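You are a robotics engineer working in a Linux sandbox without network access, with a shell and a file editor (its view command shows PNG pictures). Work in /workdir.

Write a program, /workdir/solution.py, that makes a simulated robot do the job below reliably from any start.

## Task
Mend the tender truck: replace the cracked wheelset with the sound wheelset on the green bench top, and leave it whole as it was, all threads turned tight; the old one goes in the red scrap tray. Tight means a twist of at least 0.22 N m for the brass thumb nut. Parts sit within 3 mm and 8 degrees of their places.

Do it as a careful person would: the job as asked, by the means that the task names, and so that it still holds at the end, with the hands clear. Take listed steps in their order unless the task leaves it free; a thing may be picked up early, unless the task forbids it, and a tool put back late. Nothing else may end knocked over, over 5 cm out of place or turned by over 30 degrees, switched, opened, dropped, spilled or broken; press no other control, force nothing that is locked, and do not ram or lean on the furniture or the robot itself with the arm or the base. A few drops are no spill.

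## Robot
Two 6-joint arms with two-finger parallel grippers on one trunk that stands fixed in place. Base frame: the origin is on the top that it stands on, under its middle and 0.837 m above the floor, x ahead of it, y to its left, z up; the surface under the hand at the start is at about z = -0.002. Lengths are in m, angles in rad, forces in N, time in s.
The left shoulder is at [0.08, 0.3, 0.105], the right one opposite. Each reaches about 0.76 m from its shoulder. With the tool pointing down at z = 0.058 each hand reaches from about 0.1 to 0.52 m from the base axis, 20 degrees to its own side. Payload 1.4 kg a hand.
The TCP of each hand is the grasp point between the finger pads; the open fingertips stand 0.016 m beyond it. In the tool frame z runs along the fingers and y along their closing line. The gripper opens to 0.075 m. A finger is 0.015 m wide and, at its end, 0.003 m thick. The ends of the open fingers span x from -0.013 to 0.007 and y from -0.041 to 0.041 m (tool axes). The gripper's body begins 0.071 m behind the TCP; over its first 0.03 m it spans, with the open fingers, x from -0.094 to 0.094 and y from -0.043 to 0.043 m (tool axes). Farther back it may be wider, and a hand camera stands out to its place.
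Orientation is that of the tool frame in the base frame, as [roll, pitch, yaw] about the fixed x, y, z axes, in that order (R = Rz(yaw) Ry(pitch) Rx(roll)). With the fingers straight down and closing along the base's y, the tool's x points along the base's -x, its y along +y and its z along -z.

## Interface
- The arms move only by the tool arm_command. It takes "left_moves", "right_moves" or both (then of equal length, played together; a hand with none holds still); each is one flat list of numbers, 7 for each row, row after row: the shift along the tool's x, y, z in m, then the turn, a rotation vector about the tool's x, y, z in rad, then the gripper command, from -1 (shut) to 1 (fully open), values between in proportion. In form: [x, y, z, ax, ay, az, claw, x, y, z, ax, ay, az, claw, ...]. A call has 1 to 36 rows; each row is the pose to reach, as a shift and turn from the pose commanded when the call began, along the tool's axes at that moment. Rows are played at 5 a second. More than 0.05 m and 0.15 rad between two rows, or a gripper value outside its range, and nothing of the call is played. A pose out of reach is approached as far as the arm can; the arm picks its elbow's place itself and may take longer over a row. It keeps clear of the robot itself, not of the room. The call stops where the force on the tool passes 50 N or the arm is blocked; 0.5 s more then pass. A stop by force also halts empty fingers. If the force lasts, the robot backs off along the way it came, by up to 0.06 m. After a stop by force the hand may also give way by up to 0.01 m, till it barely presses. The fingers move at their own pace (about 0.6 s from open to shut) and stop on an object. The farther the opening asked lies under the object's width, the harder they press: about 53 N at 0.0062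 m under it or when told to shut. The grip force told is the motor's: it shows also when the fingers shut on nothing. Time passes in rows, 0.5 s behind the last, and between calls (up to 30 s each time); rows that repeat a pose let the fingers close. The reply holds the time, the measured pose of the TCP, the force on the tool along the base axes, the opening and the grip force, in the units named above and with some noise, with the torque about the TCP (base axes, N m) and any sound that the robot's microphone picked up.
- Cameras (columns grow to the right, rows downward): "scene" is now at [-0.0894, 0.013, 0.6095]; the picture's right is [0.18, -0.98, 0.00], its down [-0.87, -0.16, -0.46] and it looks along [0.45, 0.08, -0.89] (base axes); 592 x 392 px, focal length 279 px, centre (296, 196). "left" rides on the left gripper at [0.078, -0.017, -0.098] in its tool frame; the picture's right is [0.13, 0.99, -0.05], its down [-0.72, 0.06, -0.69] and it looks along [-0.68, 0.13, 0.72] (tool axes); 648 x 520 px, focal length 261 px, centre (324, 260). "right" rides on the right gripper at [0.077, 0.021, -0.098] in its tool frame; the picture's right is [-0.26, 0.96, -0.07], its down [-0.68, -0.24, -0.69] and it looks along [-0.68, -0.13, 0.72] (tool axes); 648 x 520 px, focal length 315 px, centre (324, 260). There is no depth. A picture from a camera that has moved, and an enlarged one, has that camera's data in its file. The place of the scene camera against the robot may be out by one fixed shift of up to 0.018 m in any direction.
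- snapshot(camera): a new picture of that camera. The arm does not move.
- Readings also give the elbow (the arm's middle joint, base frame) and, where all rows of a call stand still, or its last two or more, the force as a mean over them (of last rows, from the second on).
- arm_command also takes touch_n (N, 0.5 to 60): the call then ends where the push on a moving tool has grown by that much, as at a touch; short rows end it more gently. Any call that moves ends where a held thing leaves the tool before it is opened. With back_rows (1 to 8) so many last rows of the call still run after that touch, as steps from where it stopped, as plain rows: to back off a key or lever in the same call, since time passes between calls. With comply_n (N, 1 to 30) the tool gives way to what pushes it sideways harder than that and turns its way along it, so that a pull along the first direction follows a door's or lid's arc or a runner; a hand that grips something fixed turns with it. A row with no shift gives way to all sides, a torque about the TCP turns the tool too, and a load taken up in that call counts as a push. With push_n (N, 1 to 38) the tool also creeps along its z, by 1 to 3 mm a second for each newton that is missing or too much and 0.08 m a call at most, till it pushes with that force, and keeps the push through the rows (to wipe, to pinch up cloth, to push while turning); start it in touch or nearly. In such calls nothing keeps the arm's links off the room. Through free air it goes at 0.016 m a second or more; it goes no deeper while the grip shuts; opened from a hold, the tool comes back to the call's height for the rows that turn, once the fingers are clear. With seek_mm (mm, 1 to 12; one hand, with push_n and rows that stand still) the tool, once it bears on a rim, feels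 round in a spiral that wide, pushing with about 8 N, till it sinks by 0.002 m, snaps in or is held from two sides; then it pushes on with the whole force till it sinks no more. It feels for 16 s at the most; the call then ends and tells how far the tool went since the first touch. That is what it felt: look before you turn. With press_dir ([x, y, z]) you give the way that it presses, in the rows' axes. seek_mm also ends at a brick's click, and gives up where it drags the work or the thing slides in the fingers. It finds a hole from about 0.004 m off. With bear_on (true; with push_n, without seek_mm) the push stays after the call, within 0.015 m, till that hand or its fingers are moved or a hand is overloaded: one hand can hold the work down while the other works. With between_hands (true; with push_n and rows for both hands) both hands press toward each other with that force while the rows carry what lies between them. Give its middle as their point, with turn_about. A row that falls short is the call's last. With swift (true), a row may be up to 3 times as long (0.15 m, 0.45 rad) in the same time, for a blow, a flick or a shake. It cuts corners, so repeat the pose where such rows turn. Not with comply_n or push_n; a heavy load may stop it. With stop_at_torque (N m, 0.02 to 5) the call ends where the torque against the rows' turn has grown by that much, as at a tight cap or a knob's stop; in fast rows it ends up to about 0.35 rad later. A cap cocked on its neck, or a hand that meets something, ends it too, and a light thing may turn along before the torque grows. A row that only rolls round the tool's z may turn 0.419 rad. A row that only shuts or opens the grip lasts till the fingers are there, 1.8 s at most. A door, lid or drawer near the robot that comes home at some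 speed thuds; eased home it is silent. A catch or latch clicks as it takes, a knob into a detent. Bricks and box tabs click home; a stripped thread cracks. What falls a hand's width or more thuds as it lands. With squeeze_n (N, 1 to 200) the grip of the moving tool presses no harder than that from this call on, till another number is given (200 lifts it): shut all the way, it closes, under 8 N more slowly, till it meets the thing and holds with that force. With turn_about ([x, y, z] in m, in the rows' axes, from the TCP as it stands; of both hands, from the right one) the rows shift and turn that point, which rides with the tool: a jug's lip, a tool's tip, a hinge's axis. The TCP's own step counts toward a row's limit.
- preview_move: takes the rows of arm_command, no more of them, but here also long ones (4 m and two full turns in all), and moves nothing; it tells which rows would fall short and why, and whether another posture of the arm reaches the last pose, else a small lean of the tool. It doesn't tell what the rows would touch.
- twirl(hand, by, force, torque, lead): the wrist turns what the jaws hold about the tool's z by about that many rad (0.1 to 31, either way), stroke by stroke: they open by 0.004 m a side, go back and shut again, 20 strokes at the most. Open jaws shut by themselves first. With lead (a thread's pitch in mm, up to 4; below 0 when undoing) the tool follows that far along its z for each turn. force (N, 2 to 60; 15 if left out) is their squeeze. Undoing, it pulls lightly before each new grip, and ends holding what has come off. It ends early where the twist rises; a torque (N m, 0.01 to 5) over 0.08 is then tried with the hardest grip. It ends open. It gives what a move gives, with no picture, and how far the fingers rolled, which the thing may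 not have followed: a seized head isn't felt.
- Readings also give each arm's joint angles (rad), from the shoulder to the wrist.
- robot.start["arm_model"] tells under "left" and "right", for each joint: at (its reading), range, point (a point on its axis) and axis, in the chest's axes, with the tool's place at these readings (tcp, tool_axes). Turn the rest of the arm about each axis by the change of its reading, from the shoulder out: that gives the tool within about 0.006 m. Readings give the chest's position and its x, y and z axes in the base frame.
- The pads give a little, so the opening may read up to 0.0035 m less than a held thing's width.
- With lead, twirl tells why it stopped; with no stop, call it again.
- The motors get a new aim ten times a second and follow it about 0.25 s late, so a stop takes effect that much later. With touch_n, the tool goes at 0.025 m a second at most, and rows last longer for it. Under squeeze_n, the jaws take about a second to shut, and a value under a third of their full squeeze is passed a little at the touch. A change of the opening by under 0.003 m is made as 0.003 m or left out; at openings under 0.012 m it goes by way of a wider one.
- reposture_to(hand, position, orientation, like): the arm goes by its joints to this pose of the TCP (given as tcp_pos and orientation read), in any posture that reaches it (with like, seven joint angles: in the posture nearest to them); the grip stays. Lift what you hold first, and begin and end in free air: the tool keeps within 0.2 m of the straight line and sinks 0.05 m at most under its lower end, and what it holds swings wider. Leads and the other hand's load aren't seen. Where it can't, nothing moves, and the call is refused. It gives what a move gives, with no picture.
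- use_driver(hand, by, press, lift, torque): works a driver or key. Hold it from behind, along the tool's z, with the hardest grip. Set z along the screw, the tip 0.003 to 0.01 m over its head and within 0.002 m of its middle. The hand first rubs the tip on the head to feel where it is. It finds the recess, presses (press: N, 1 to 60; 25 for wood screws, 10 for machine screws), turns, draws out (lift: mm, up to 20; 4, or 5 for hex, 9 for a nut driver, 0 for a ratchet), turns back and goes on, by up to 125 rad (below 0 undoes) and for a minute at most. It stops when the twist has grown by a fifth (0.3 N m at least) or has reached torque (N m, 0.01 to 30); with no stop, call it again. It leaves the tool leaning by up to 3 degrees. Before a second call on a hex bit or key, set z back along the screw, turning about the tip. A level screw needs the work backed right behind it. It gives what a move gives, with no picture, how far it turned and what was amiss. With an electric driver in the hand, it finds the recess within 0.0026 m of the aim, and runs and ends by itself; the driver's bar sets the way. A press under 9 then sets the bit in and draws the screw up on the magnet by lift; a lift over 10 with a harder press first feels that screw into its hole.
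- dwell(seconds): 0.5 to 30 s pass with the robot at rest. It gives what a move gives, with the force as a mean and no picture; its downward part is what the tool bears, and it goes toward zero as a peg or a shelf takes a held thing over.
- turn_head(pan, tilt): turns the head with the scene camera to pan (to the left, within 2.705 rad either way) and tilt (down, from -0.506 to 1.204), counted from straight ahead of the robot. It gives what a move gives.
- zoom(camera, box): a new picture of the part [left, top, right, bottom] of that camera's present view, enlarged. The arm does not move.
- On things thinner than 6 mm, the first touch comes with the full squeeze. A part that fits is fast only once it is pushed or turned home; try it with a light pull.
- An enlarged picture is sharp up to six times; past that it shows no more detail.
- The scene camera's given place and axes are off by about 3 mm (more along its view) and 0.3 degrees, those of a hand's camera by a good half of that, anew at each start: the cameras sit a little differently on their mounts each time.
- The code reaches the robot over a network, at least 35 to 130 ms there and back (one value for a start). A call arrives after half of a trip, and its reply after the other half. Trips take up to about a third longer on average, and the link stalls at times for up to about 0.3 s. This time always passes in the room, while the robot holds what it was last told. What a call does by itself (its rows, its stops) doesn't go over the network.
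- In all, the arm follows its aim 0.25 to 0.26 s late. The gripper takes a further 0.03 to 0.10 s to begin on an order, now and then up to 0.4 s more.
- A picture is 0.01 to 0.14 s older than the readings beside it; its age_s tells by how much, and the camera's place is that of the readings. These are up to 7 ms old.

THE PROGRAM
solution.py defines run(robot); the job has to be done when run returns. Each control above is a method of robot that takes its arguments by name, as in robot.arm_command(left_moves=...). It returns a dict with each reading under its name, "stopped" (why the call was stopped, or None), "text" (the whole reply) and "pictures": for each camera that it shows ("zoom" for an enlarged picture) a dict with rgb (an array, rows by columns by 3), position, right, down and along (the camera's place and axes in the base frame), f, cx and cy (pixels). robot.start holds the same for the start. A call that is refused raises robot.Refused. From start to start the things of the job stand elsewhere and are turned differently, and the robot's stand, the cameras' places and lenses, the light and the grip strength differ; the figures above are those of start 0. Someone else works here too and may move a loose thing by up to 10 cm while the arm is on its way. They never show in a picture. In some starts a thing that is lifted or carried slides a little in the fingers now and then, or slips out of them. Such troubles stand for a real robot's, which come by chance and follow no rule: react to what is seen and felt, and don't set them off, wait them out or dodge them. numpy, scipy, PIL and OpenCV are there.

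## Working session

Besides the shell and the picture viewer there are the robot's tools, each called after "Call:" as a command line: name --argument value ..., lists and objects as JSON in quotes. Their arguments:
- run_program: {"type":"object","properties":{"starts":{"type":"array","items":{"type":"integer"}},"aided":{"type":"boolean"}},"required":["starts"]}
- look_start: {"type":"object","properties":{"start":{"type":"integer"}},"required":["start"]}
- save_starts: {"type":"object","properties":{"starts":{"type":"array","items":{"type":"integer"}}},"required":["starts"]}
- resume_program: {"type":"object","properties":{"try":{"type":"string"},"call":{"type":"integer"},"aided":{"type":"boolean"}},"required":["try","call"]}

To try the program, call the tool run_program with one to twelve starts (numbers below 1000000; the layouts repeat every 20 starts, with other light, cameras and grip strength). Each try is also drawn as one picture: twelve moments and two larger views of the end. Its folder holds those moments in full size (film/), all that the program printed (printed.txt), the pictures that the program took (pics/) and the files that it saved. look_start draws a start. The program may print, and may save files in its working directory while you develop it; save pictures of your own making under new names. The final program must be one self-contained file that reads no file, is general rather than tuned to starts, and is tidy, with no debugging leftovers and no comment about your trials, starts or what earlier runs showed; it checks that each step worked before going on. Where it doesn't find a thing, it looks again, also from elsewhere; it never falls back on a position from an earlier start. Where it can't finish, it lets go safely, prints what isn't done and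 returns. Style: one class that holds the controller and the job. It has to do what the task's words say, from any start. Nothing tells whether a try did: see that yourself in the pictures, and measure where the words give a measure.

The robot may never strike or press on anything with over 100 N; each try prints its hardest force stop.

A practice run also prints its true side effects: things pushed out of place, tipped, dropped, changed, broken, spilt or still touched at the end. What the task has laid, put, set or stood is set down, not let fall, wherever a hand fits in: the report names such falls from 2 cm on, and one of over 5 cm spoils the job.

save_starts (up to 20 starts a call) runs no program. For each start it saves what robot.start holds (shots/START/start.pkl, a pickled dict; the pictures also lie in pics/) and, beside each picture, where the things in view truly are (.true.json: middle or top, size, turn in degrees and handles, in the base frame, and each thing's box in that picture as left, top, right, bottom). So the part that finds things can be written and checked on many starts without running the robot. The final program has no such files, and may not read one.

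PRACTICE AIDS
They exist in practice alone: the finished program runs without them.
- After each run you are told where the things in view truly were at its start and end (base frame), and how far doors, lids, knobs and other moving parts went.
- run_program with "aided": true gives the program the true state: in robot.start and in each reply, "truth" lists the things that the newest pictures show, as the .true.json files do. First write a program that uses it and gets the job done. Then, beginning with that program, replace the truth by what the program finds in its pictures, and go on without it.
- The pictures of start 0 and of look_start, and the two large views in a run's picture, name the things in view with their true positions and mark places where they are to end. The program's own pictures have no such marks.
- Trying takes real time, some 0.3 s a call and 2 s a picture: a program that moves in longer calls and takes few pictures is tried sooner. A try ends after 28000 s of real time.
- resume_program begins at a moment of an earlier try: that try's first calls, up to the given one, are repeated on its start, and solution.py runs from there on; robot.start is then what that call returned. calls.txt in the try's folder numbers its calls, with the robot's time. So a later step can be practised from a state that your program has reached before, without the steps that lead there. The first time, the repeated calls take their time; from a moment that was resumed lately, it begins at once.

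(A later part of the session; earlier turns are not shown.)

```bash
cd /workdir/dev; cat p2_vision.py p2_find.py
```

```text
class TruckMender:
    """The controller and the job."""

    def __init__(self, robot):
        self.robot = robot
        self.reading = robot.start
        self.random = np.random.default_rng(0)
        self.frames = {}
        self.scale = 1.0
        self.cov = np.array([[0.06**2]])
        self.lenses = dict(robot.start["pictures"])
        self.arms = {}
        self.bare_room = self.low_room = np.zeros(BENCH_GRID.shape[:2])
        self.holder = self.tray_size = None
        self.seats = {"truck": (0, 0, JIG_DEPTH), "nut": (0, 0, KEEPER_THICKNESS), "keeper": (0, 0, 0),
                      "cracked": (AXLE_X, 0, AXLE_Z), "sound": (-AXLE_X, 0, AXLE_Z)}
        self.place("plates", pose(), None, doubt(0, 0), PLATES)
        self.place("bench", pose((0, 0, -4 * MM)), None, doubt((0, 0, 4), 0))
        for hand in HANDS:
            read = self.read_pose(hand)
            mount = inverse(read) @ camera_pose(self.lenses[hand])
            chain = joint_chain(robot.start["arm_model"][hand], robot.start["chest position"])
            self.arms[hand] = SimpleNamespace(chain=chain, mount=mount, read=read, aim=read, claw=1.0,
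                                              trim=np.zeros(3))
            self.place(hand, read, None, doubt(6, 2.5))
            self.place(hand + " camera", mount, hand, doubt(1.8, 0.17))
            self.place(hand + " arm", pose(), None, doubt(0, 0))

    # ------------------------------------------------------------ the belief

    def place(self, name, frame, parent, deviation, shape=None):
        """Put a thing at a pose in its parent's frame, forgetting what was known of it."""
        if name in self.frames:
            slot = self.frames[name].slot
        else:
            slot = slice(len(self.cov), len(self.cov) + 6)
            self.cov = np.pad(self.cov, (0, 6))
        self.frames[name] = SimpleNamespace(pose=frame, parent=parent, slot=slot,
                                            shape=SHAPES.get(name, shape))
        self.cov[slot] = self.cov[:, slot] = 0
        self.loosen(name, deviation)

    def loosen(self, name, deviation):
        slot = self.frames[name].slot
        self.cov[slot, slot] += np.diag(deviation**2)

    def seat(self, name, play=1):
        """Take a thing to be in its seat."""
        parent = "jig" if name == "truck" else "truck"
        self.place(name, pose(np.multiply(self.seats[name], MM)), parent, play * SEAT_PLAY[name])

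    def relative(self, name, parent):
        frame = inverse(self.world(parent)) @ self.world(name)
        return pose(frame[:3, 3] * MM / self.size(parent), frame[:3, :3])

    def size(self, name):
        """Metres for each unit of a thing's shape."""
        return MM * self.scale if name in SHAPES else MM

    def lineage(self, name):
        return [] if name is None else [name] + self.lineage(self.frames[name].parent)

    def world(self, name):
        if name is None:
            return pose()
        frame = self.frames[name]
        shift = frame.pose[:3, 3] * self.size(frame.parent) / MM
        return self.world(frame.parent) @ pose(shift, frame.pose[:3, :3])

    def spot(self, name, point=(0, 0, 0), turn=(0, 0, 0)):
        """The pose in the base frame of a place on a thing."""
        return self.world(name) @ pose(np.multiply(point, self.size(name)), turn)

    def rim_points(self, name):
        return carry(self.world(name), SHAPES[name].edges[:, :3] * self.size(name))

    def things(self, but=None):
        """The known things of the job that no hand holds."""
        return [name for name, frame in self.frames.items()
                if name in SHAPES and name != but and frame.parent not in HANDS]

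    def held(self, hand):
        return [name for name, frame in self.frames.items() if name in SHAPES and frame.parent == hand]

    def covered(self, points, but, margin):
        """Which points lie in or under a known thing that is grown by the margin."""
        under = np.zeros(len(points), bool)
        for name in self.things(but):
            local = carry(inverse(self.world(name)), [*points, points[0] + 10 * UP]) / self.size(name)
            under |= hidden_by(SHAPES[name], local[:-1], local[-1], margin)
        return under

    def belief(self):
        frames = {name: SimpleNamespace(**vars(frame)) for name, frame in self.frames.items()}
        return SimpleNamespace(frames=frames, scale=self.scale, cov=self.cov.copy())

    def adopt(self, belief, change=None):
        """Take up a belief, altered by a change of the filter's state."""
        change = np.zeros(len(belief.cov)) if change is None else change
        self.scale, self.cov = belief.scale * np.exp(change[0]), belief.cov.copy()
        self.frames = {name: SimpleNamespace(**vars(f)) for name, f in belief.frames.items()}
        for frame in self.frames.values():
            shift, turn = change[frame.slot].reshape(2, 3)
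            frame.pose = pose(frame.pose[:3, 3] + shift, (pose(turn=turn) @ frame.pose)[:3, :3])

    def read_pose(self, hand):
        turn = Rotation.from_euler("xyz", self.reading[hand + "_orientation"])
        return pose(self.reading[hand + "_tcp_pos"], turn.as_matrix())

    def follow(self, hand, read):
        """Move the believed hand along with its reading; the reading's error drifts on the way."""
        arm, frame = self.arms[hand], self.frames[hand]
        shift, turn = read[:3, 3] - arm.read[:3, 3], read @ inverse(arm.read)
        frame.pose = pose(frame.pose[:3, 3] + shift, (turn @ frame.pose)[:3, :3])
        far, angle = np.linalg.norm(shift), np.linalg.norm(turn_of(turn))
        lean = np.linalg.norm(read[:3, 2] - arm.read[:3, 2])
        play = min(1, 0.15 + 200 * far + 30 * angle)
        self.loosen(hand, doubt(0.7 * play + 20 * far + 2 * angle + 5 * lean,
                                0.2 * play + 4 * far + 0.3 * angle + 1.5 * lean))
        arm.read = read

    # ------------------------------------------------------------ seeing

    def view(self, camera, middle=None, width=None):
        """Take a picture; with a point and a width in metres, an enlarged one of that place."""
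        eye = camera + " camera"
        window = None
        if middle is not None:
            window = zoom_box(self.lenses[camera], carry(inverse(self.world(eye)), middle), width)
        if window:
            picture = self.robot.zoom(camera=camera, box=window)["pictures"]["zoom"]
        else:
            picture = self.robot.snapshot(camera=camera)["pictures"][camera]
        if camera in HANDS:
            self.follow(camera, camera_pose(picture) @ inverse(self.arms[camera].mount))
        for hand, arm in self.arms.items():
            self.frames[hand].shape = gripper_shape(self.reading[hand + "_finger_gap"])
            self.frames[hand + " arm"].shape = arm_shape(arm, self.reading[hand + "_joint angles"])
        return SimpleNamespace(camera=camera, eye=eye, picture=picture,
                               image=picture["rgb"].astype(np.float32))

    def outline(self, view, names):
        """The edge samples of these things that the view should show."""
        camera = self.world(view.eye)
        points, steps, owners = [], [], []
        for name in names:
            frame, size = self.world(name), self.size(name)
            eye = carry(inverse(frame), camera[:3, 3]) / size
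            edges = edges_seen_from(self.frames[name].shape, eye) * size
            points.append(carry(frame, edges[:, :3]))
            steps.append(edges[:, 3:] @ frame[:3, :3].T)
            owners += [name] * len(edges)
        points, steps = np.vstack(points), np.vstack(steps)
        local = carry(inverse(camera), points)
        pixels = project(view.picture, local)
        tangents = project(view.picture, local + steps @ camera[:3, :3]) - pixels
        lengths = np.linalg.norm(tangents, axis=1)
        limits = np.array(view.image.shape[1::-1]) - 5
        shown = np.flatnonzero((local[:, 2] > 0.02) & (lengths > 0.2)
                               & ((pixels > 4) & (pixels < limits)).all(1))
        owners = np.array(owners)
        shown = shown[~self.hidden(view, points[shown], owners[shown])]
        return SimpleNamespace(points=points[shown], local=local[shown], pixels=pixels[shown],
                               normals=unit(tangents[shown])[:, ::-1] * [1, -1],
                               lengths=lengths[shown], weights=np.minimum(lengths[shown] / 5, 1),
                               owners=owners[shown])

    def hidden(self, view, points, owners=None):
        """Which points lie behind a known thing or a part of the robot."""
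        eye = self.world(view.eye)[:3, 3]
        hidden = np.zeros(len(points), bool)
        for name, frame in self.frames.items():
            if frame.shape and name != view.camera + " arm":
                back, size = inverse(self.world(name)), self.size(name)
                margin = -0.2 if name in SHAPES else 1.5 if name == view.camera else 4
                rows = ~hidden & ((owners != name) | (name not in HANDS))
                hidden[rows] = hidden_by(frame.shape, carry(back, points[rows]) / size,
                                         carry(back, eye) / size, margin)
        return hidden

    def jacobian(self, view, samples):
        """How the samples' pixels move with the filter's state: samples by 2 by state."""
        local = samples.local
        slope = np.concatenate([np.tile(np.eye(2), (len(local), 1, 1)),
                                -(local[:, :2] / local[:, 2:])[..., None]], axis=2)
        slope = slope * (view.picture["f"] / local[:, 2:, None]) @ self.world(view.eye)[:3, :3].T
        result = np.zeros((len(local), 2, len(self.cov)))
        movers = [(view.eye, slice(None), -1)]
        movers += [(name, samples.owners == name, 1) for name in set(samples.owners)]
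        for mover, rows, sign in movers:
            for name in self.lineage(mover):
                frame = self.frames[name]
                axes = sign * self.world(frame.parent)[:3, :3]
                lever = (samples.points[rows] - self.world(name)[:3, 3])[:, None]
                result[rows, :, frame.slot] += np.concatenate(
                    [slope[rows] @ axes, np.cross(lever, slope[rows]) @ axes], axis=2)
                if name in SHAPES:
                    result[rows, :, 0] = (slope[rows] * lever).sum(2)
        return result

    def search(self, view, names, cov):
        """The change of state, within this uncertainty, that best lays the things on edges."""
        samples = self.outline(view, names)
        if len(samples.points) < 12:
            return np.zeros(len(cov))
        some = self.random.permutation(len(samples.points))[:400]
        pixels, normals, weights = samples.pixels[some], samples.normals[some], samples.weights[some]
        root = matrix_root(cov)
        motion = self.jacobian(view, samples)[some] @ root
        across = np.einsum("ni,nij->nj", normals, motion)
        modes = np.linalg.svd(across, full_matrices=False)[2][:12].T
        motion, across = np.float32(motion @ modes), across @ modes
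        blur = np.percentile(np.linalg.norm(across, axis=1), 95)
        if blur < 1.2:
            return np.zeros(len(cov))

        def settle(guess):
            for tolerance in np.minimum((3, 2.5, 2, 1.5, 1.2), blur):
                offsets, trust, _ = nearest_edges(view.image, pixels + motion @ guess, normals, tolerance)
                weighted = across.T * trust * weights / (2 * tolerance) ** 2
                guess = guess + np.linalg.solve(weighted @ across + np.eye(len(guess)),
                                                weighted @ offsets - guess)
            hits = nearest_edges(view.image, pixels + motion @ guess, normals, 1)[2]
            return hits @ weights / weights.sum() - 0.003 * guess @ guess, tuple(guess)

        maps, sway = edge_maps(view.image), np.percentile(np.abs(across), 90, axis=0) + 1e-6
        leaders, step, spread = np.zeros((1, len(sway))), 1.2 * np.minimum(1, 4 * sway / blur), blur / 4
        for _ in range(2 + int(1.5 * np.log2(blur))):
            spread = max(spread, 1.3)
            guesses = self.random.choice(leaders, 1000) + step * self.random.normal(size=(1000, len(sway)))
            guesses = np.vstack([leaders, guesses])
            placings = np.float32(pixels) + np.tensordot(np.float32(guesses), motion, (1, 2))
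            scores = edge_support(maps, placings, normals, weights, spread) - 0.002 * (guesses**2).sum(1)
            leaders = []
            while len(leaders) < 12 and np.isfinite(scores.max()):
                leaders.append(guesses[scores.argmax()])
                scores[np.linalg.norm((guesses - leaders[-1]) * sway, axis=1) < 2.5 * spread] = -np.inf
            step, spread = np.minimum(1.2 * spread / sway, 0.5), 0.75 * spread
        return root @ modes @ max(map(settle, [np.zeros(len(sway)), *leaders[:8]]))[1]

    def fit(self, views, names):
        """Update the belief from these views; tell for each thing what share of its edges is hit."""
        prior = self.belief()
        root, cov = matrix_root(prior.cov), prior.cov
        change = np.zeros(len(cov))
        for count, newest in enumerate(views, 1):
            for width in (1, 0.4):
                change = change + self.search(newest, names, width**2 * cov)
                self.adopt(prior, change)
            for tolerance in (2, 1.4, 1, 0.8):
                self.adopt(prior, change)
                information, pull, tally = np.eye(len(cov)), np.zeros(len(cov)), []
                for view in views[:count]:
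                    samples = self.outline(view, names)
                    if len(samples.points) < 6:
                        continue
                    offsets, trust, hits = nearest_edges(view.image, samples.pixels, samples.normals, tolerance)
                    trust *= unrivalled(samples.pixels, samples.normals, samples.lengths, offsets)
                    across = np.einsum("ni,nij->nj", samples.normals, self.jacobian(view, samples))
                    weighted = (across @ root).T * trust * samples.weights / (1.6 * tolerance) ** 2
                    information += weighted @ across @ root
                    pull += weighted @ (offsets + across @ change)
                    tally.append((samples, hits))
                change = root @ np.linalg.solve(information, pull)
            cov = root @ np.linalg.solve(information, root.T)
            self.adopt(prior, change)
        self.cov = cov
        return {name: sum((s.weights * hits) @ (s.owners == name) for s, hits in tally)
                / max(sum(s.weights @ (s.owners == name) for s, _ in tally), 10) for name in names}

    # ------------------------------------------------------------ finding things

    def set_up_head(self, pan, tilt):
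        """Aim the head at the bench, and place its camera by the robot's own base plates."""
        self.note(self.robot.turn_head(pan=pan, tilt=tilt))
        self.lenses["scene"] = self.robot.snapshot(camera="scene")["pictures"]["scene"]
        self.place("scene camera", camera_pose(self.lenses["scene"]), None, doubt(11, 0.3))
        views = [self.view("scene", (0.06, side * 0.3, 0), 0.32) for side in SIDES]
        for view in views:
            red, green, blue = np.moveaxis(view.image, 2, 0)
            greenness = cv2.GaussianBlur((green - red) / (green + red + blue + 30), (0, 0), 0.7)
            view.image = np.dstack([600 * greenness.clip(0, np.percentile(greenness, 65))] * 3)
        before = self.belief()
        if self.fit(views, ["plates"])["plates"] < 0.5:
            self.adopt(before)

    def bench_height(self):
        return self.world("bench")[2, 3]

    def from_above(self, view, height):
        """The colour masks of a view, laid on the bench grid at this height over the bench."""
        points = BENCH_GRID + (self.bench_height() + height) * UP
        pixels = project(view.picture, carry(inverse(self.world(view.eye)), points))
        return colour_masks(cv2.remap(view.image, pixels.astype(np.float32), None, cv2.INTER_LINEAR))

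    def find_truck(self):
        """Find the truck in its jig: a wooden oblong on the green that bears out the model."""
        top = self.from_above(self.view("scene"), 0.02)
        offsets = np.stack(np.meshgrid(*[np.arange(-64, 65) * CELL] * 2, indexing="ij"), axis=-1)
        headings, scores = np.arange(-180, 0, 5) * DEG, []
        for heading in headings:
            beyond = (np.abs(offsets @ pose(turn=heading * UP)[:2, :2]) - (0.115, 0.055)).max(2)
            inner, ring = beyond < 0, (beyond > 0.005) & (beyond < 0.025)
            scores.append(cv2.filter2D(np.float32(top.warm & ~top.red), -1, inner / inner.sum())
                          + cv2.filter2D(np.float32(top.green), -1, 0.6 * ring / ring.sum()))
        best, headings = np.max(scores, axis=0), headings[np.argmax(scores, axis=0)]
        before = self.belief()
        for _ in range(5):
            cell = np.unravel_index(best.argmax(), best.shape)
            best[np.linalg.norm(BENCH_GRID - BENCH_GRID[cell], axis=2) < 0.02] = 0
            self.place("jig", pose(BENCH_GRID[cell], headings[cell] * UP), "bench",
                       doubt((8, 8, 0.3), (0, 0, 3)))
            for name in ASSEMBLY:
                self.seat(name)
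            close = self.view("scene", self.spot("truck", (0, 0, -20))[:3, 3], 0.3)
            shares = self.fit([close], ["jig", *ASSEMBLY])
            if min(shares["jig"], shares["keeper"]) > 0.7:
                return self.pick_out_cracked(close)
            self.adopt(before)
        return False

    def redness(self, view, name):
        """The share of a wheelset's visible treads that is painted red."""
        rim = spokes(np.array([0, 1, 0]), 22.5, 40)
        treads = np.vstack([rim + (0, side * 37, 0) for side in SIDES])
        return self.colour_share([view], carry(self.world(name), treads * self.size(name)), "red")

    def colour_share(self, views, points, colour):
        """The share of these points, as far as the views show them, that has this colour."""
        hits = []
        for view in views:
            local = carry(inverse(self.world(view.eye)), points[~self.hidden(view, points)])
            pixels = np.round(project(view.picture, local)).astype(int)
            mask = getattr(colour_masks(view.image), colour)
            pixels = pixels[((pixels >= 0) & (pixels < mask.shape[::-1])).all(1)]
            hits += list(mask[pixels[:, 1], pixels[:, 0]])
        return sum(hits) / max(len(hits), 1)

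    def pick_out_cracked(self, view):
        """The cracked wheelset is the one with red bands."""
        lead = self.redness(view, "cracked") - self.redness(view, "sound")
        if lead < 0:
            for table in (self.frames, self.seats):
                table["cracked"], table["sound"] = table["sound"], table["cracked"]
        self.seats["spare"] = self.seats["cracked"]
        return abs(lead) > 0.1

    def find_tray(self):
        """Find the red tray; its frame lies on its floor, with y along its length."""
        red = np.uint8(self.from_above(self.view("scene"), 0.015).red)
        red = cv2.morphologyEx(red, cv2.MORPH_OPEN, np.ones((5, 5), np.uint8))
        patches = cv2.findContours(red, cv2.RETR_EXTERNAL, cv2.CHAIN_APPROX_SIMPLE)[0]
        patch = max(patches, key=cv2.contourArea, default=None)
        if patch is None or cv2.contourArea(patch) * CELL**2 < 0.008:
            return False
        corners = cv2.boxPoints(cv2.minAreaRect(patch))[:, ::-1] * CELL + BENCH_GRID[0, 0, :2]
        across, along = sorted(np.diff(corners[:3], axis=0), key=np.linalg.norm)
        self.tray_size = np.linalg.norm([across, along], axis=1)
        self.place("tray", pose((*corners.mean(0), 0.004), np.arctan2(*across[::-1]) * UP), "bench",
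                   doubt(0, 0))
        return True

    def explained(self, view, height):
        """Which cells of the bench grid, at this height, the view shows known things in front of."""
        coarse = BENCH_GRID[2::4, 2::4] + (self.bench_height() + height) * UP
        known = self.hidden(view, coarse.reshape(-1, 3)).reshape(coarse.shape[:2])
        return np.kron(cv2.dilate(np.uint8(known), np.ones((3, 3), np.uint8)), np.ones((4, 4))) > 0

    def survey(self):
        """Map where the bench is bare, and where nothing stands on it that may be tall."""
        view = self.view("scene")
        floor = self.from_above(view, 0)
        tray = cv2.dilate(np.uint8(floor.red), disc(0.012)) > 0
        plates = (np.abs(BENCH_GRID[..., :2]) < (0.12, 0.42)).all(2)
        holder = np.linalg.norm(BENCH_GRID - self.holder, axis=2) < 0.075
        self.bare_room = room_within(floor.green)
        self.low_room = room_within(floor.green | tray | plates | holder | self.explained(view, 0))

    def loose_things(self, name):
        """Where there is enough unexplained wood or brass amid the green for this part."""
        view = self.view("scene")
        floor, known = self.from_above(view, 0), self.explained(view, 0)
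        radius = 0.014 if name == "nut" else 0.04
        core, around = (np.float32(disc(r)) / disc(r).sum() for r in (radius, 0.07))
        scores = cv2.filter2D(np.float32(floor.warm & ~known), -1, core)
        open_ground = cv2.filter2D(np.float32(floor.green | known), -1, around)
        scores = np.where((scores > 0.15) & (open_ground > 0.35), scores + open_ground, 0)
        middles = []
        while scores.any():
            middles.append(BENCH_GRID[np.unravel_index(scores.argmax(), scores.shape)])
            scores[np.linalg.norm(BENCH_GRID - middles[-1], axis=2) < 0.06] = 0
        return [middle + self.bench_height() * UP for middle in middles]

    def hunt(self, name, middle):
        """Look for a part that lies near a point; tell how well the best place for it fits."""
        view = self.view("scene", middle, 0.26)
        maps = edge_maps(view.image)
        rows, columns = np.nonzero(colour_masks(view.image).warm[::4, ::4])
        if not len(rows):
            return 0.0
        camera = self.world(view.eye)
        centres = 4.0 * np.c_[columns, rows]
        rays = np.c_[(centres - project(view.picture, UP)) / view.picture["f"], np.ones(len(rows))]
        rays = rays @ camera[:3, :3].T
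        guesses = []
        level = self.bench_height() + HANDLING[name].height * self.size(name)
        spots = camera[:3, 3] + rays * (level - camera[2, 3]) / rays[:, 2:]
        for turn in HANDLING[name].turns:
            self.place(name, pose((*middle[:2], level), turn * DEG * UP), None, doubt(0, 0))
            samples = self.outline(view, [name])
            if len(samples.points) < 12:
                continue
            origin = project(view.picture, carry(inverse(camera), self.world(name)[:3, 3]))
            support = edge_support(maps, centres[:, None] + samples.pixels - origin,
                                   samples.normals, samples.weights, 2.5)
            support[np.linalg.norm((spots - middle)[:, :2], axis=1) > 0.07] = 0
            guesses.append((support.max(), pose(spots[support.argmax()], turn * DEG * UP)))
        before, fits = self.belief(), []
        for _, guess in sorted(guesses, key=lambda g: -g[0])[:3]:
            self.adopt(before)
            self.place(name, guess, None, HANDLING[name].play)
            fits.append((self.fit([view], [name])[name], self.belief()))
        share, belief = max(fits, key=lambda f: f[0], default=(0.0, before))
        self.adopt(belief)
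        return share

    def find(self, name, near):
        """Search the bench for a part, beginning near a point."""
        self.place(name, pose(near - UP), None, doubt(0, 0))
        before = self.belief()
        for middle in sorted(self.loose_things(name), key=lambda m: np.linalg.norm(m - near))[:12]:
            if self.hunt(name, middle) > 0.6:
                return True
            self.adopt(before)
        return False
```

```bash
cd /workdir/dev; cat p3_motion.py p4_job.py
```

```text
    # ------------------------------------------------------------ moving
    # A target is a pose that the hand is truly to have; an aim is one in terms of its readings.

    def note(self, reply):
        self.reading = reply
        for hand in HANDS:
            self.follow(hand, self.read_pose(hand))
        return reply

    def aim_for(self, hand, target):
        true, read = self.world(hand), self.arms[hand].read
        return pose((target + read - true)[:3, 3], (read @ inverse(true) @ target)[:3, :3])

    def reachable(self, hand, aim):
        """The aim, leaned as little as it takes to reach it, and the joints' angles there."""
        chain = self.arms[hand].chain
        axis = unit(np.cross(aim[:3, 3] - chain.points[0], UP))
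        for lean in np.r_[0:6, 6:20:2, 20:70:4, -5:-30:-5] * DEG:
            leaned = pose(aim[:3, 3], (pose(turn=lean * axis) @ aim)[:3, :3])
            angles = joint_angles(chain, leaned)
            if angles is not None:
                return leaned, angles
        raise RuntimeError(f"the {hand} hand cannot reach its next place")

    def command(self, hand, rows, **options):
        """Play rows of an aim and a claw value each; tell whether the hand went all the way."""
        arm = self.arms[hand]
        for first in range(0, len(rows), 36):
            batch, moves = rows[first:first + 36], []
            for aim, claw in batch:
                step = inverse(arm.aim) @ aim
                moves += [round(float(value), 7) for value in (*step[:3, 3], *turn_of(step), claw)]
            reply = self.note(self.robot.arm_command(**{hand + "_moves": moves}, **options))
            arm.aim, arm.claw = batch[-1]
            if reply["stopped"] or "out of reach" in reply["text"]:
                arm.aim = arm.read
                if self.held(hand) and "left the tool" in reply["text"]:
                    raise LookupError(f"the {self.held(hand)[0]} has slipped out of the fingers")
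                return False
        return True

    def play(self, hand, aims, stride=0.012):
        """Move through these aims in straight lines."""
        arm, rows = self.arms[hand], []
        for start, end in zip([arm.aim, *aims], aims):
            count = 1 + int(max(np.linalg.norm((end - start)[:3, 3]) / stride,
                                angle_between(start, end) / 0.12))
            rows += [(between(start, end, (k + 1) / count), arm.claw) for k in range(count)]
        return self.command(hand, rows)

    def rise(self, hand, height, stride=0.006):
        self.play(hand, [self.reachable(hand, raised(self.arms[hand].aim, height))[0]], stride)

    def glide(self, hand, target):
        self.play(hand, [self.reachable(hand, self.aim_for(hand, target))[0]])

    def settle(self, hand, target):
        """Come to rest at the target, with a fading wiggle that frees the joints of their friction."""
        arm = self.arms[hand]
        aim, angles = self.reachable(hand, pose(arm.trim) @ self.aim_for(hand, target))
        wiggle = [forward(arm.chain, angles + 2.6 * (-0.8) ** k * DEAD_BANDS)[0] for k in range(7)]
        self.play(hand, [aim, *wiggle, aim])
        arm.trim = (0.4 * arm.trim + 0.6 * (aim - arm.read)[:3, 3]).clip(-2.5 * MM, 2.5 * MM)

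    def clearances(self, hand, aims):
        """How high above what stands on the bench the hand and its load are at each aim."""
        ground = np.float32(self.bench_height() + 0.036 * (self.bare_room == 0))
        for name in self.things():
            points = self.rim_points(name)
            np.maximum.at(ground, grid_cells(points), points[:, 2])
        ground = cv2.dilate(ground, disc(0.015))
        true, read = self.world(hand), self.arms[hand].read
        load = [self.rim_points(name) for name in self.held(hand)]
        tips = [(0, side * 0.035, FINGERTIP) for side in (-1, 0, 1)]
        points = np.vstack([*load, carry(true, tips), carry(true, gripper_underside(0.06))]) - true[:3, 3]
        paths = [points @ (aim @ inverse(read))[:3, :3].T + (aim + true - read)[:3, 3] for aim in aims]
        return np.array([(path[:, 2] - ground[grid_cells(path)]).min() for path in paths])

    def travel(self, hand, target):
        """Go to the target over what is in the way: well above it, or low with a part in hand."""
        arm = self.arms[hand]
        (start, first), (end, last) = (self.reachable(hand, aim)
                                       for aim in (arm.aim, self.aim_for(hand, target)))
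        count = 2 + int(max(np.abs(last - first).max() / 0.1, np.linalg.norm((end - start)[:2, 3]) / 0.014))
        aims = [pose(point, forward(arm.chain, angles)[0][:3, :3]) for point, angles
                in zip(np.linspace(start[:3, 3], end[:3, 3], count), np.linspace(first, last, count))]
        heights = np.linspace(start[2, 3], end[2, 3], count)
        margin, lowest = (0.012, 0) if self.held(hand) else (0.03, 0.11)
        needed = (heights - self.clearances(hand, aims) + margin).clip(lowest)
        needed = np.minimum(np.maximum.accumulate(needed), np.maximum.accumulate(needed[::-1])[::-1])
        lifts = np.maximum(needed, heights.min()) - heights
        aims = [self.reachable(hand, raised(aim, lift))[0]
                for aim, lift in zip(aims, lifts if self.held(hand) else lifts.clip(0))]
        if not self.play(hand, [*aims, end], 0.02):
            raise LookupError(f"the {hand} hand was held up on its way")

    def set_grip(self, hand, gap, squeeze=200):
        self.command(hand, [(self.arms[hand].aim, claw_for(gap))], squeeze_n=squeeze)
        return self.reading[hand + "_finger_gap"]

    def withdraw(self):
        """Take the hands to their resting places, high up before their shoulders."""
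        for hand, arm in self.arms.items():
            rest = grip_pose((0.27, 1.06 * arm.chain.points[0, 1], 0.165), 0, 8 * DEG)
            if np.linalg.norm((rest - self.world(hand))[:3, 3]) > 0.02:
                self.travel(hand, rest)

    # ------------------------------------------------------------ choosing grips and places

    def jaw_gap(self, name):
        """The opening with which the fingers pass a part."""
        return HANDLING[name].width * self.size(name) + 0.014

    def level_pose(self, name):
        """A part's pose without the turn that its round shape leaves free."""
        frame = self.world(name)
        if name == "keeper":
            return frame
        if name == "nut":
            return pose(frame[:3, 3])
        axle = frame[:3, 1]
        ahead = unit(np.cross(axle, UP))
        return pose(frame[:3, 3], np.c_[ahead, axle, np.cross(ahead, axle)])

    def workable(self, hand, target, name):
        """Whether the hand can move straight up and down at this pose, clear of other things."""
        points = carry(target, gripper_underside(self.jaw_gap(name)))
        heights = points[:, 2] - self.bench_height()
        if heights.min() < 0.004 or not self.low_room[grid_cells(points[heights < 0.11])].all():
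            return False
        aim = self.aim_for(hand, target)
        for rise in (HANDLING[name].lift * self.size(name) + 0.003, -0.004):
            if joint_angles(self.arms[hand].chain, raised(aim, rise), 0.06) is None:
                return False
        return not self.covered(points, name, 6).any()

    def places(self, name, where):
        """The poses that a part may be given in the truck, the tray or on the bench, with costs."""
        part, size = HANDLING[name], self.size(name)
        if where == "truck":
            turns = [0] if name == "keeper" else part.headings
            poses = [pose(np.multiply(self.seats[name], size), turn * DEG * UP) for turn in turns]
            return np.array(poses), np.zeros(len(turns))
        turns = np.arange(0, 360, 30) * DEG
        along = heading_of(self.world("truck")) if where == "bench" else 0
        poses = np.array([pose(part.height * size * UP, (along + turn) * UP) for turn in turns])
        costs = np.sin(turns) ** 2 * (name != "nut")
        if where == "tray":
            return poses, 2 * costs
        spots = BENCH_GRID[::6, ::6].reshape(-1, 3)
        poses = np.array([pose(spot) for spot in spots])[:, None] @ poses
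        spine = np.einsum("stij,kj->stki", poses[..., :3, :], np.c_[np.multiply(part.spine, size),
                                                                   np.ones(len(part.spine))])
        room = self.bare_room[grid_cells(spine)].min(2)
        distance = np.linalg.norm((spots - self.world("truck")[:3, 3])[:, :2], axis=1)
        costs = costs + 10 * distance[:, None] + 80 * (0.06 - room).clip(0)
        free = (room > 0.036) & (np.linalg.norm(spots, axis=1) > 0.12)[:, None]
        return poses[free], costs[free]

    def choose(self, name, where, grips):
        """The cheapest plan for these grips (cost, hand, pose on the part) that works, or None."""
        poses, costs = self.places(name, where)
        goals = self.world(where) @ poses
        totals = np.array([cost + costs + strain(self.arms[hand].chain, goals @ grip)
                           for cost, hand, grip in grips])
        for index in np.argsort(totals, axis=None)[:min(600, np.isfinite(totals).sum())]:
            which, place = divmod(index, len(poses))
            _, hand, grip = grips[which]
            if self.workable(hand, goals[place] @ grip, name):
                return SimpleNamespace(name=name, where=where, place=poses[place], hand=hand, grip=grip)
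        return None

    def possible_grips(self, name, rise=0.0):
        """The cost, the hand and its pose on the part for each grip that can be taken now."""
        part, source, grips = HANDLING[name], self.level_pose(name), []
        if self.frames[name].parent in HANDS:
            return [(0, self.frames[name].parent, inverse(self.frames[name].pose))]
        for hand, tips, heading, tilt in product(HANDS, part.tips, part.headings, (0, 8, 16, 24, 32)):
            tips = np.multiply(tips, self.size(name)) + (rise + 5 * MM * np.sin(tilt * DEG)) * UP
            grip = grip_pose(tips, heading * DEG, tilt * DEG)
            cost = strain(self.arms[hand].chain, source @ grip) + tilt / 16
            if np.isfinite(cost) and self.workable(hand, source @ grip, name):
                grips.append((cost, hand, grip))
        if not grips:
            raise RuntimeError(f"no hand can take the {name} where it lies")
        return grips

    def plan(self, name, where):
        """Choose a hand, a grip and a place; on the bench, if no grip serves all the way."""
        grips = self.possible_grips(name)
        plan = self.choose(name, where, grips) or self.choose(name, "bench", grips)
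        if not plan:
            raise RuntimeError(f"there is no place within reach for the {name}")
        return plan

    # ------------------------------------------------------------ handling parts

    def look(self, hand, where):
        """Fit the truck or a loose part, and what the hand holds, to new pictures of two cameras."""
        root = "jig" if "jig" in self.lineage(where) else where
        names = [name for name in self.frames if name in SHAPES and {root, hand} & set(self.lineage(name))]
        views = [self.view("scene", self.spot(where)[:3, 3] - 0.01 * UP, 0.27), self.view(hand)]
        before, fits = self.belief(), []
        for play in (1, 4):
            self.adopt(before)
            for name in names:
                frame = self.frames[name]
                if frame.parent in ("jig", "truck"):
                    self.seat(name, play)
                elif name != "jig":
                    deviation = {hand: HELD_PLAY, None: FOUND_PLAY}.get(frame.parent, HANDLING[name].play)
                    self.place(name, frame.pose, frame.parent, play * deviation)
            self.loosen(hand, (play - 1) * doubt(1, 0.3))
            fits.append((self.fit(views, names), self.belief()))
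            if all(fits[-1][0][name] > 0.62 for name in names if name in HANDLING):
                break
        shares, belief = max(fits, key=lambda fit: sum(fit[0].values()))
        self.adopt(belief)
        return shares

    def watch(self, hand, name, where=None):
        """Look, and make sure that a part still is where it is taken to be."""
        held = self.frames[name].parent == hand
        if held and not self.grips(hand, name):
            raise LookupError(f"the {name} is not between the fingers")
        where = where or ("truck" if self.frames[name].parent == "truck" else name)
        if self.look(hand, where)[name] < 0.5:
            raise LookupError(f"the {name} is not where it was")

    def grips(self, hand, name):
        slack = self.reading[hand + "_finger_gap"] - HANDLING[name].width * self.size(name)
        return -0.006 < slack < 0.003

    def approach(self, hand, name, grip):
        """Bring the open fingers round a part, looking on the way."""
        self.arms[hand].claw = claw_for(self.jaw_gap(name))
        self.travel(hand, raised(self.level_pose(name) @ grip, 0.04))
        self.watch(hand, name)
        self.glide(hand, raised(self.level_pose(name) @ grip, 0.02))
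        self.watch(hand, name)
        self.centre(hand, name, grip)

    def centre(self, hand, name, grip):
        for _ in range(3):
            self.settle(hand, self.level_pose(name) @ grip)
            self.watch(hand, name)
            if np.linalg.norm((self.level_pose(name) @ grip - self.world(hand))[:3, 3]) < 1.6 * MM:
                break

    def pick(self, plan):
        """Take hold of the part and lift it out of its place."""
        name, hand = plan.name, plan.hand
        self.approach(hand, name, plan.grip)
        self.set_grip(hand, 0)
        if not self.grips(hand, name):
            raise LookupError(f"the fingers missed the {name}")
        where = "truck" if self.frames[name].parent == "truck" else name
        start, height = self.arms[hand].aim, self.relative(name, "truck")[2, 3]
        self.place(name, inverse(plan.grip), hand, HELD_PLAY)
        if where == "truck":
            self.rise(hand, 0.008, 0.003)
            self.watch(hand, name, where)
            if self.relative(name, "truck")[2, 3] < height + 2 * MM:
                self.play(hand, [start], 0.002)
                self.set_grip(hand, self.jaw_gap(name))
                raise LookupError(f"the {name} does not come off the truck")
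        self.play(hand, [raised(start, HANDLING[name].lift * self.size(name) + 0.003)], 0.003)
        self.watch(hand, name, where)

    def hand_for(self, plan):
        """The hand's pose that brings the part to its place, as it now sits in the fingers."""
        return self.world(plan.where) @ plan.place @ inverse(self.frames[plan.name].pose)

    def over_tray(self, hand):
        """Whether the tray still lies all round the middle that it had."""
        ring = carry(self.world("tray"), spokes(UP, 0.42, 48) * (*self.tray_size, 0))
        views = [self.view("scene"), self.view(hand)]
        return self.colour_share(views, ring, "green") < 0.1

    def touch_down(self, hand):
        """Lower the hand until what it holds is borne by something; tell whether it is."""
        arm = self.arms[hand]
        while self.world(hand)[2, 3] > self.bench_height():
            height = arm.read[2, 3]
            self.rise(hand, -0.003)
            if height - arm.read[2, 3] < 1.2 * MM and (arm.read - arm.aim)[2, 3] > 4 * MM:
                return self.play(hand, [arm.read])
        return False

    def set_down(self, plan):
        self.travel(plan.hand, raised(self.hand_for(plan), 0.035 if plan.where == "tray" else 0.014))
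        self.watch(plan.hand, plan.name)
        if plan.where == "tray" and not self.over_tray(plan.hand):
            raise LookupError("the tray is not where it was")
        self.glide(plan.hand, raised(self.hand_for(plan), 0.004))
        if not self.touch_down(plan.hand):
            raise LookupError(f"the {plan.name} met nothing to stand on")

    def insert(self, plan):
        """Feel the part into its seat on the truck, looking after every step."""
        name, hand, arm = plan.name, plan.hand, self.arms[plan.hand]
        hover = HANDLING[name].lift * self.size(name)
        self.travel(hand, raised(self.hand_for(plan), hover + 0.008))
        self.watch(hand, name, "truck")
        for attempt in range(12):
            stray = np.r_[self.random.normal(0, 0.2 * MM * min(attempt // 2, 4), 2), hover]
            for _ in range(3):
                self.settle(hand, pose(stray) @ self.hand_for(plan))
                self.watch(hand, name, "truck")
                miss = (self.world("truck") @ plan.place - self.world(name))[:3, 3] + stray
                if np.linalg.norm(miss[:2]) < 0.6 * MM:
                    break
            height, sunk = hover, np.inf
            while sunk > 4 * MM:
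                self.rise(hand, (arm.read - arm.aim)[2, 3] - min(height + 0.004, 0.01), 0.002)
                self.watch(hand, name, "truck")
                sunk = height - (self.world(name) - self.world("truck") @ plan.place)[2, 3]
                height -= sunk
                if height < 1.5 * MM:
                    self.play(hand, [arm.read])
                    return
            hover = height + 0.003
        raise RuntimeError(f"the {name} does not go into its seat")

    def let_go(self, plan):
        self.set_grip(plan.hand, self.jaw_gap(plan.name))
        if plan.where == "truck":
            self.seat(plan.name)
        else:
            self.place(plan.name, plan.place, plan.where, HANDLING[plan.name].play)
        self.rise(plan.hand, 0.025)
        self.watch(plan.hand, plan.name)

    def regain(self, name):
        """Find a part again, with the hands out of the way, unless it still is in the fingers."""
        hand = self.frames[name].parent
        if hand in HANDS and self.grips(hand, name):
            return
        near = self.world(name)[:3, 3]
        self.place(name, self.world(name), None, doubt(0, 0))
        for hand, arm in self.arms.items():
            if arm.claw == -1:
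                self.set_grip(hand, self.reading[hand + "_finger_gap"] + 0.014)
        self.withdraw()
        self.seat(name, 2)
        close = self.view("scene", self.spot("truck")[:3, 3], 0.27)
        if self.fit([close], [name])[name] < 0.65 and not self.find(name, near):
            raise RuntimeError(f"the {name} is nowhere to be seen")

    def move(self, name, where):
        """Bring a part to the bench, the tray or its seat, by way of the bench if need be."""
        for _ in range(4):
            if self.frames[name].parent == where:
                return
            self.withdraw()
            self.survey()
            if where == "tray" and not self.find_tray():
                raise RuntimeError("the scrap tray is nowhere to be seen")
            plan = self.plan(name, where)
            if self.frames[name].parent not in HANDS:
                self.pick(plan)
            (self.insert if plan.where == "truck" else self.set_down)(plan)
            self.let_go(plan)
        raise RuntimeError(f"the {name} cannot be brought to the {where}")
```

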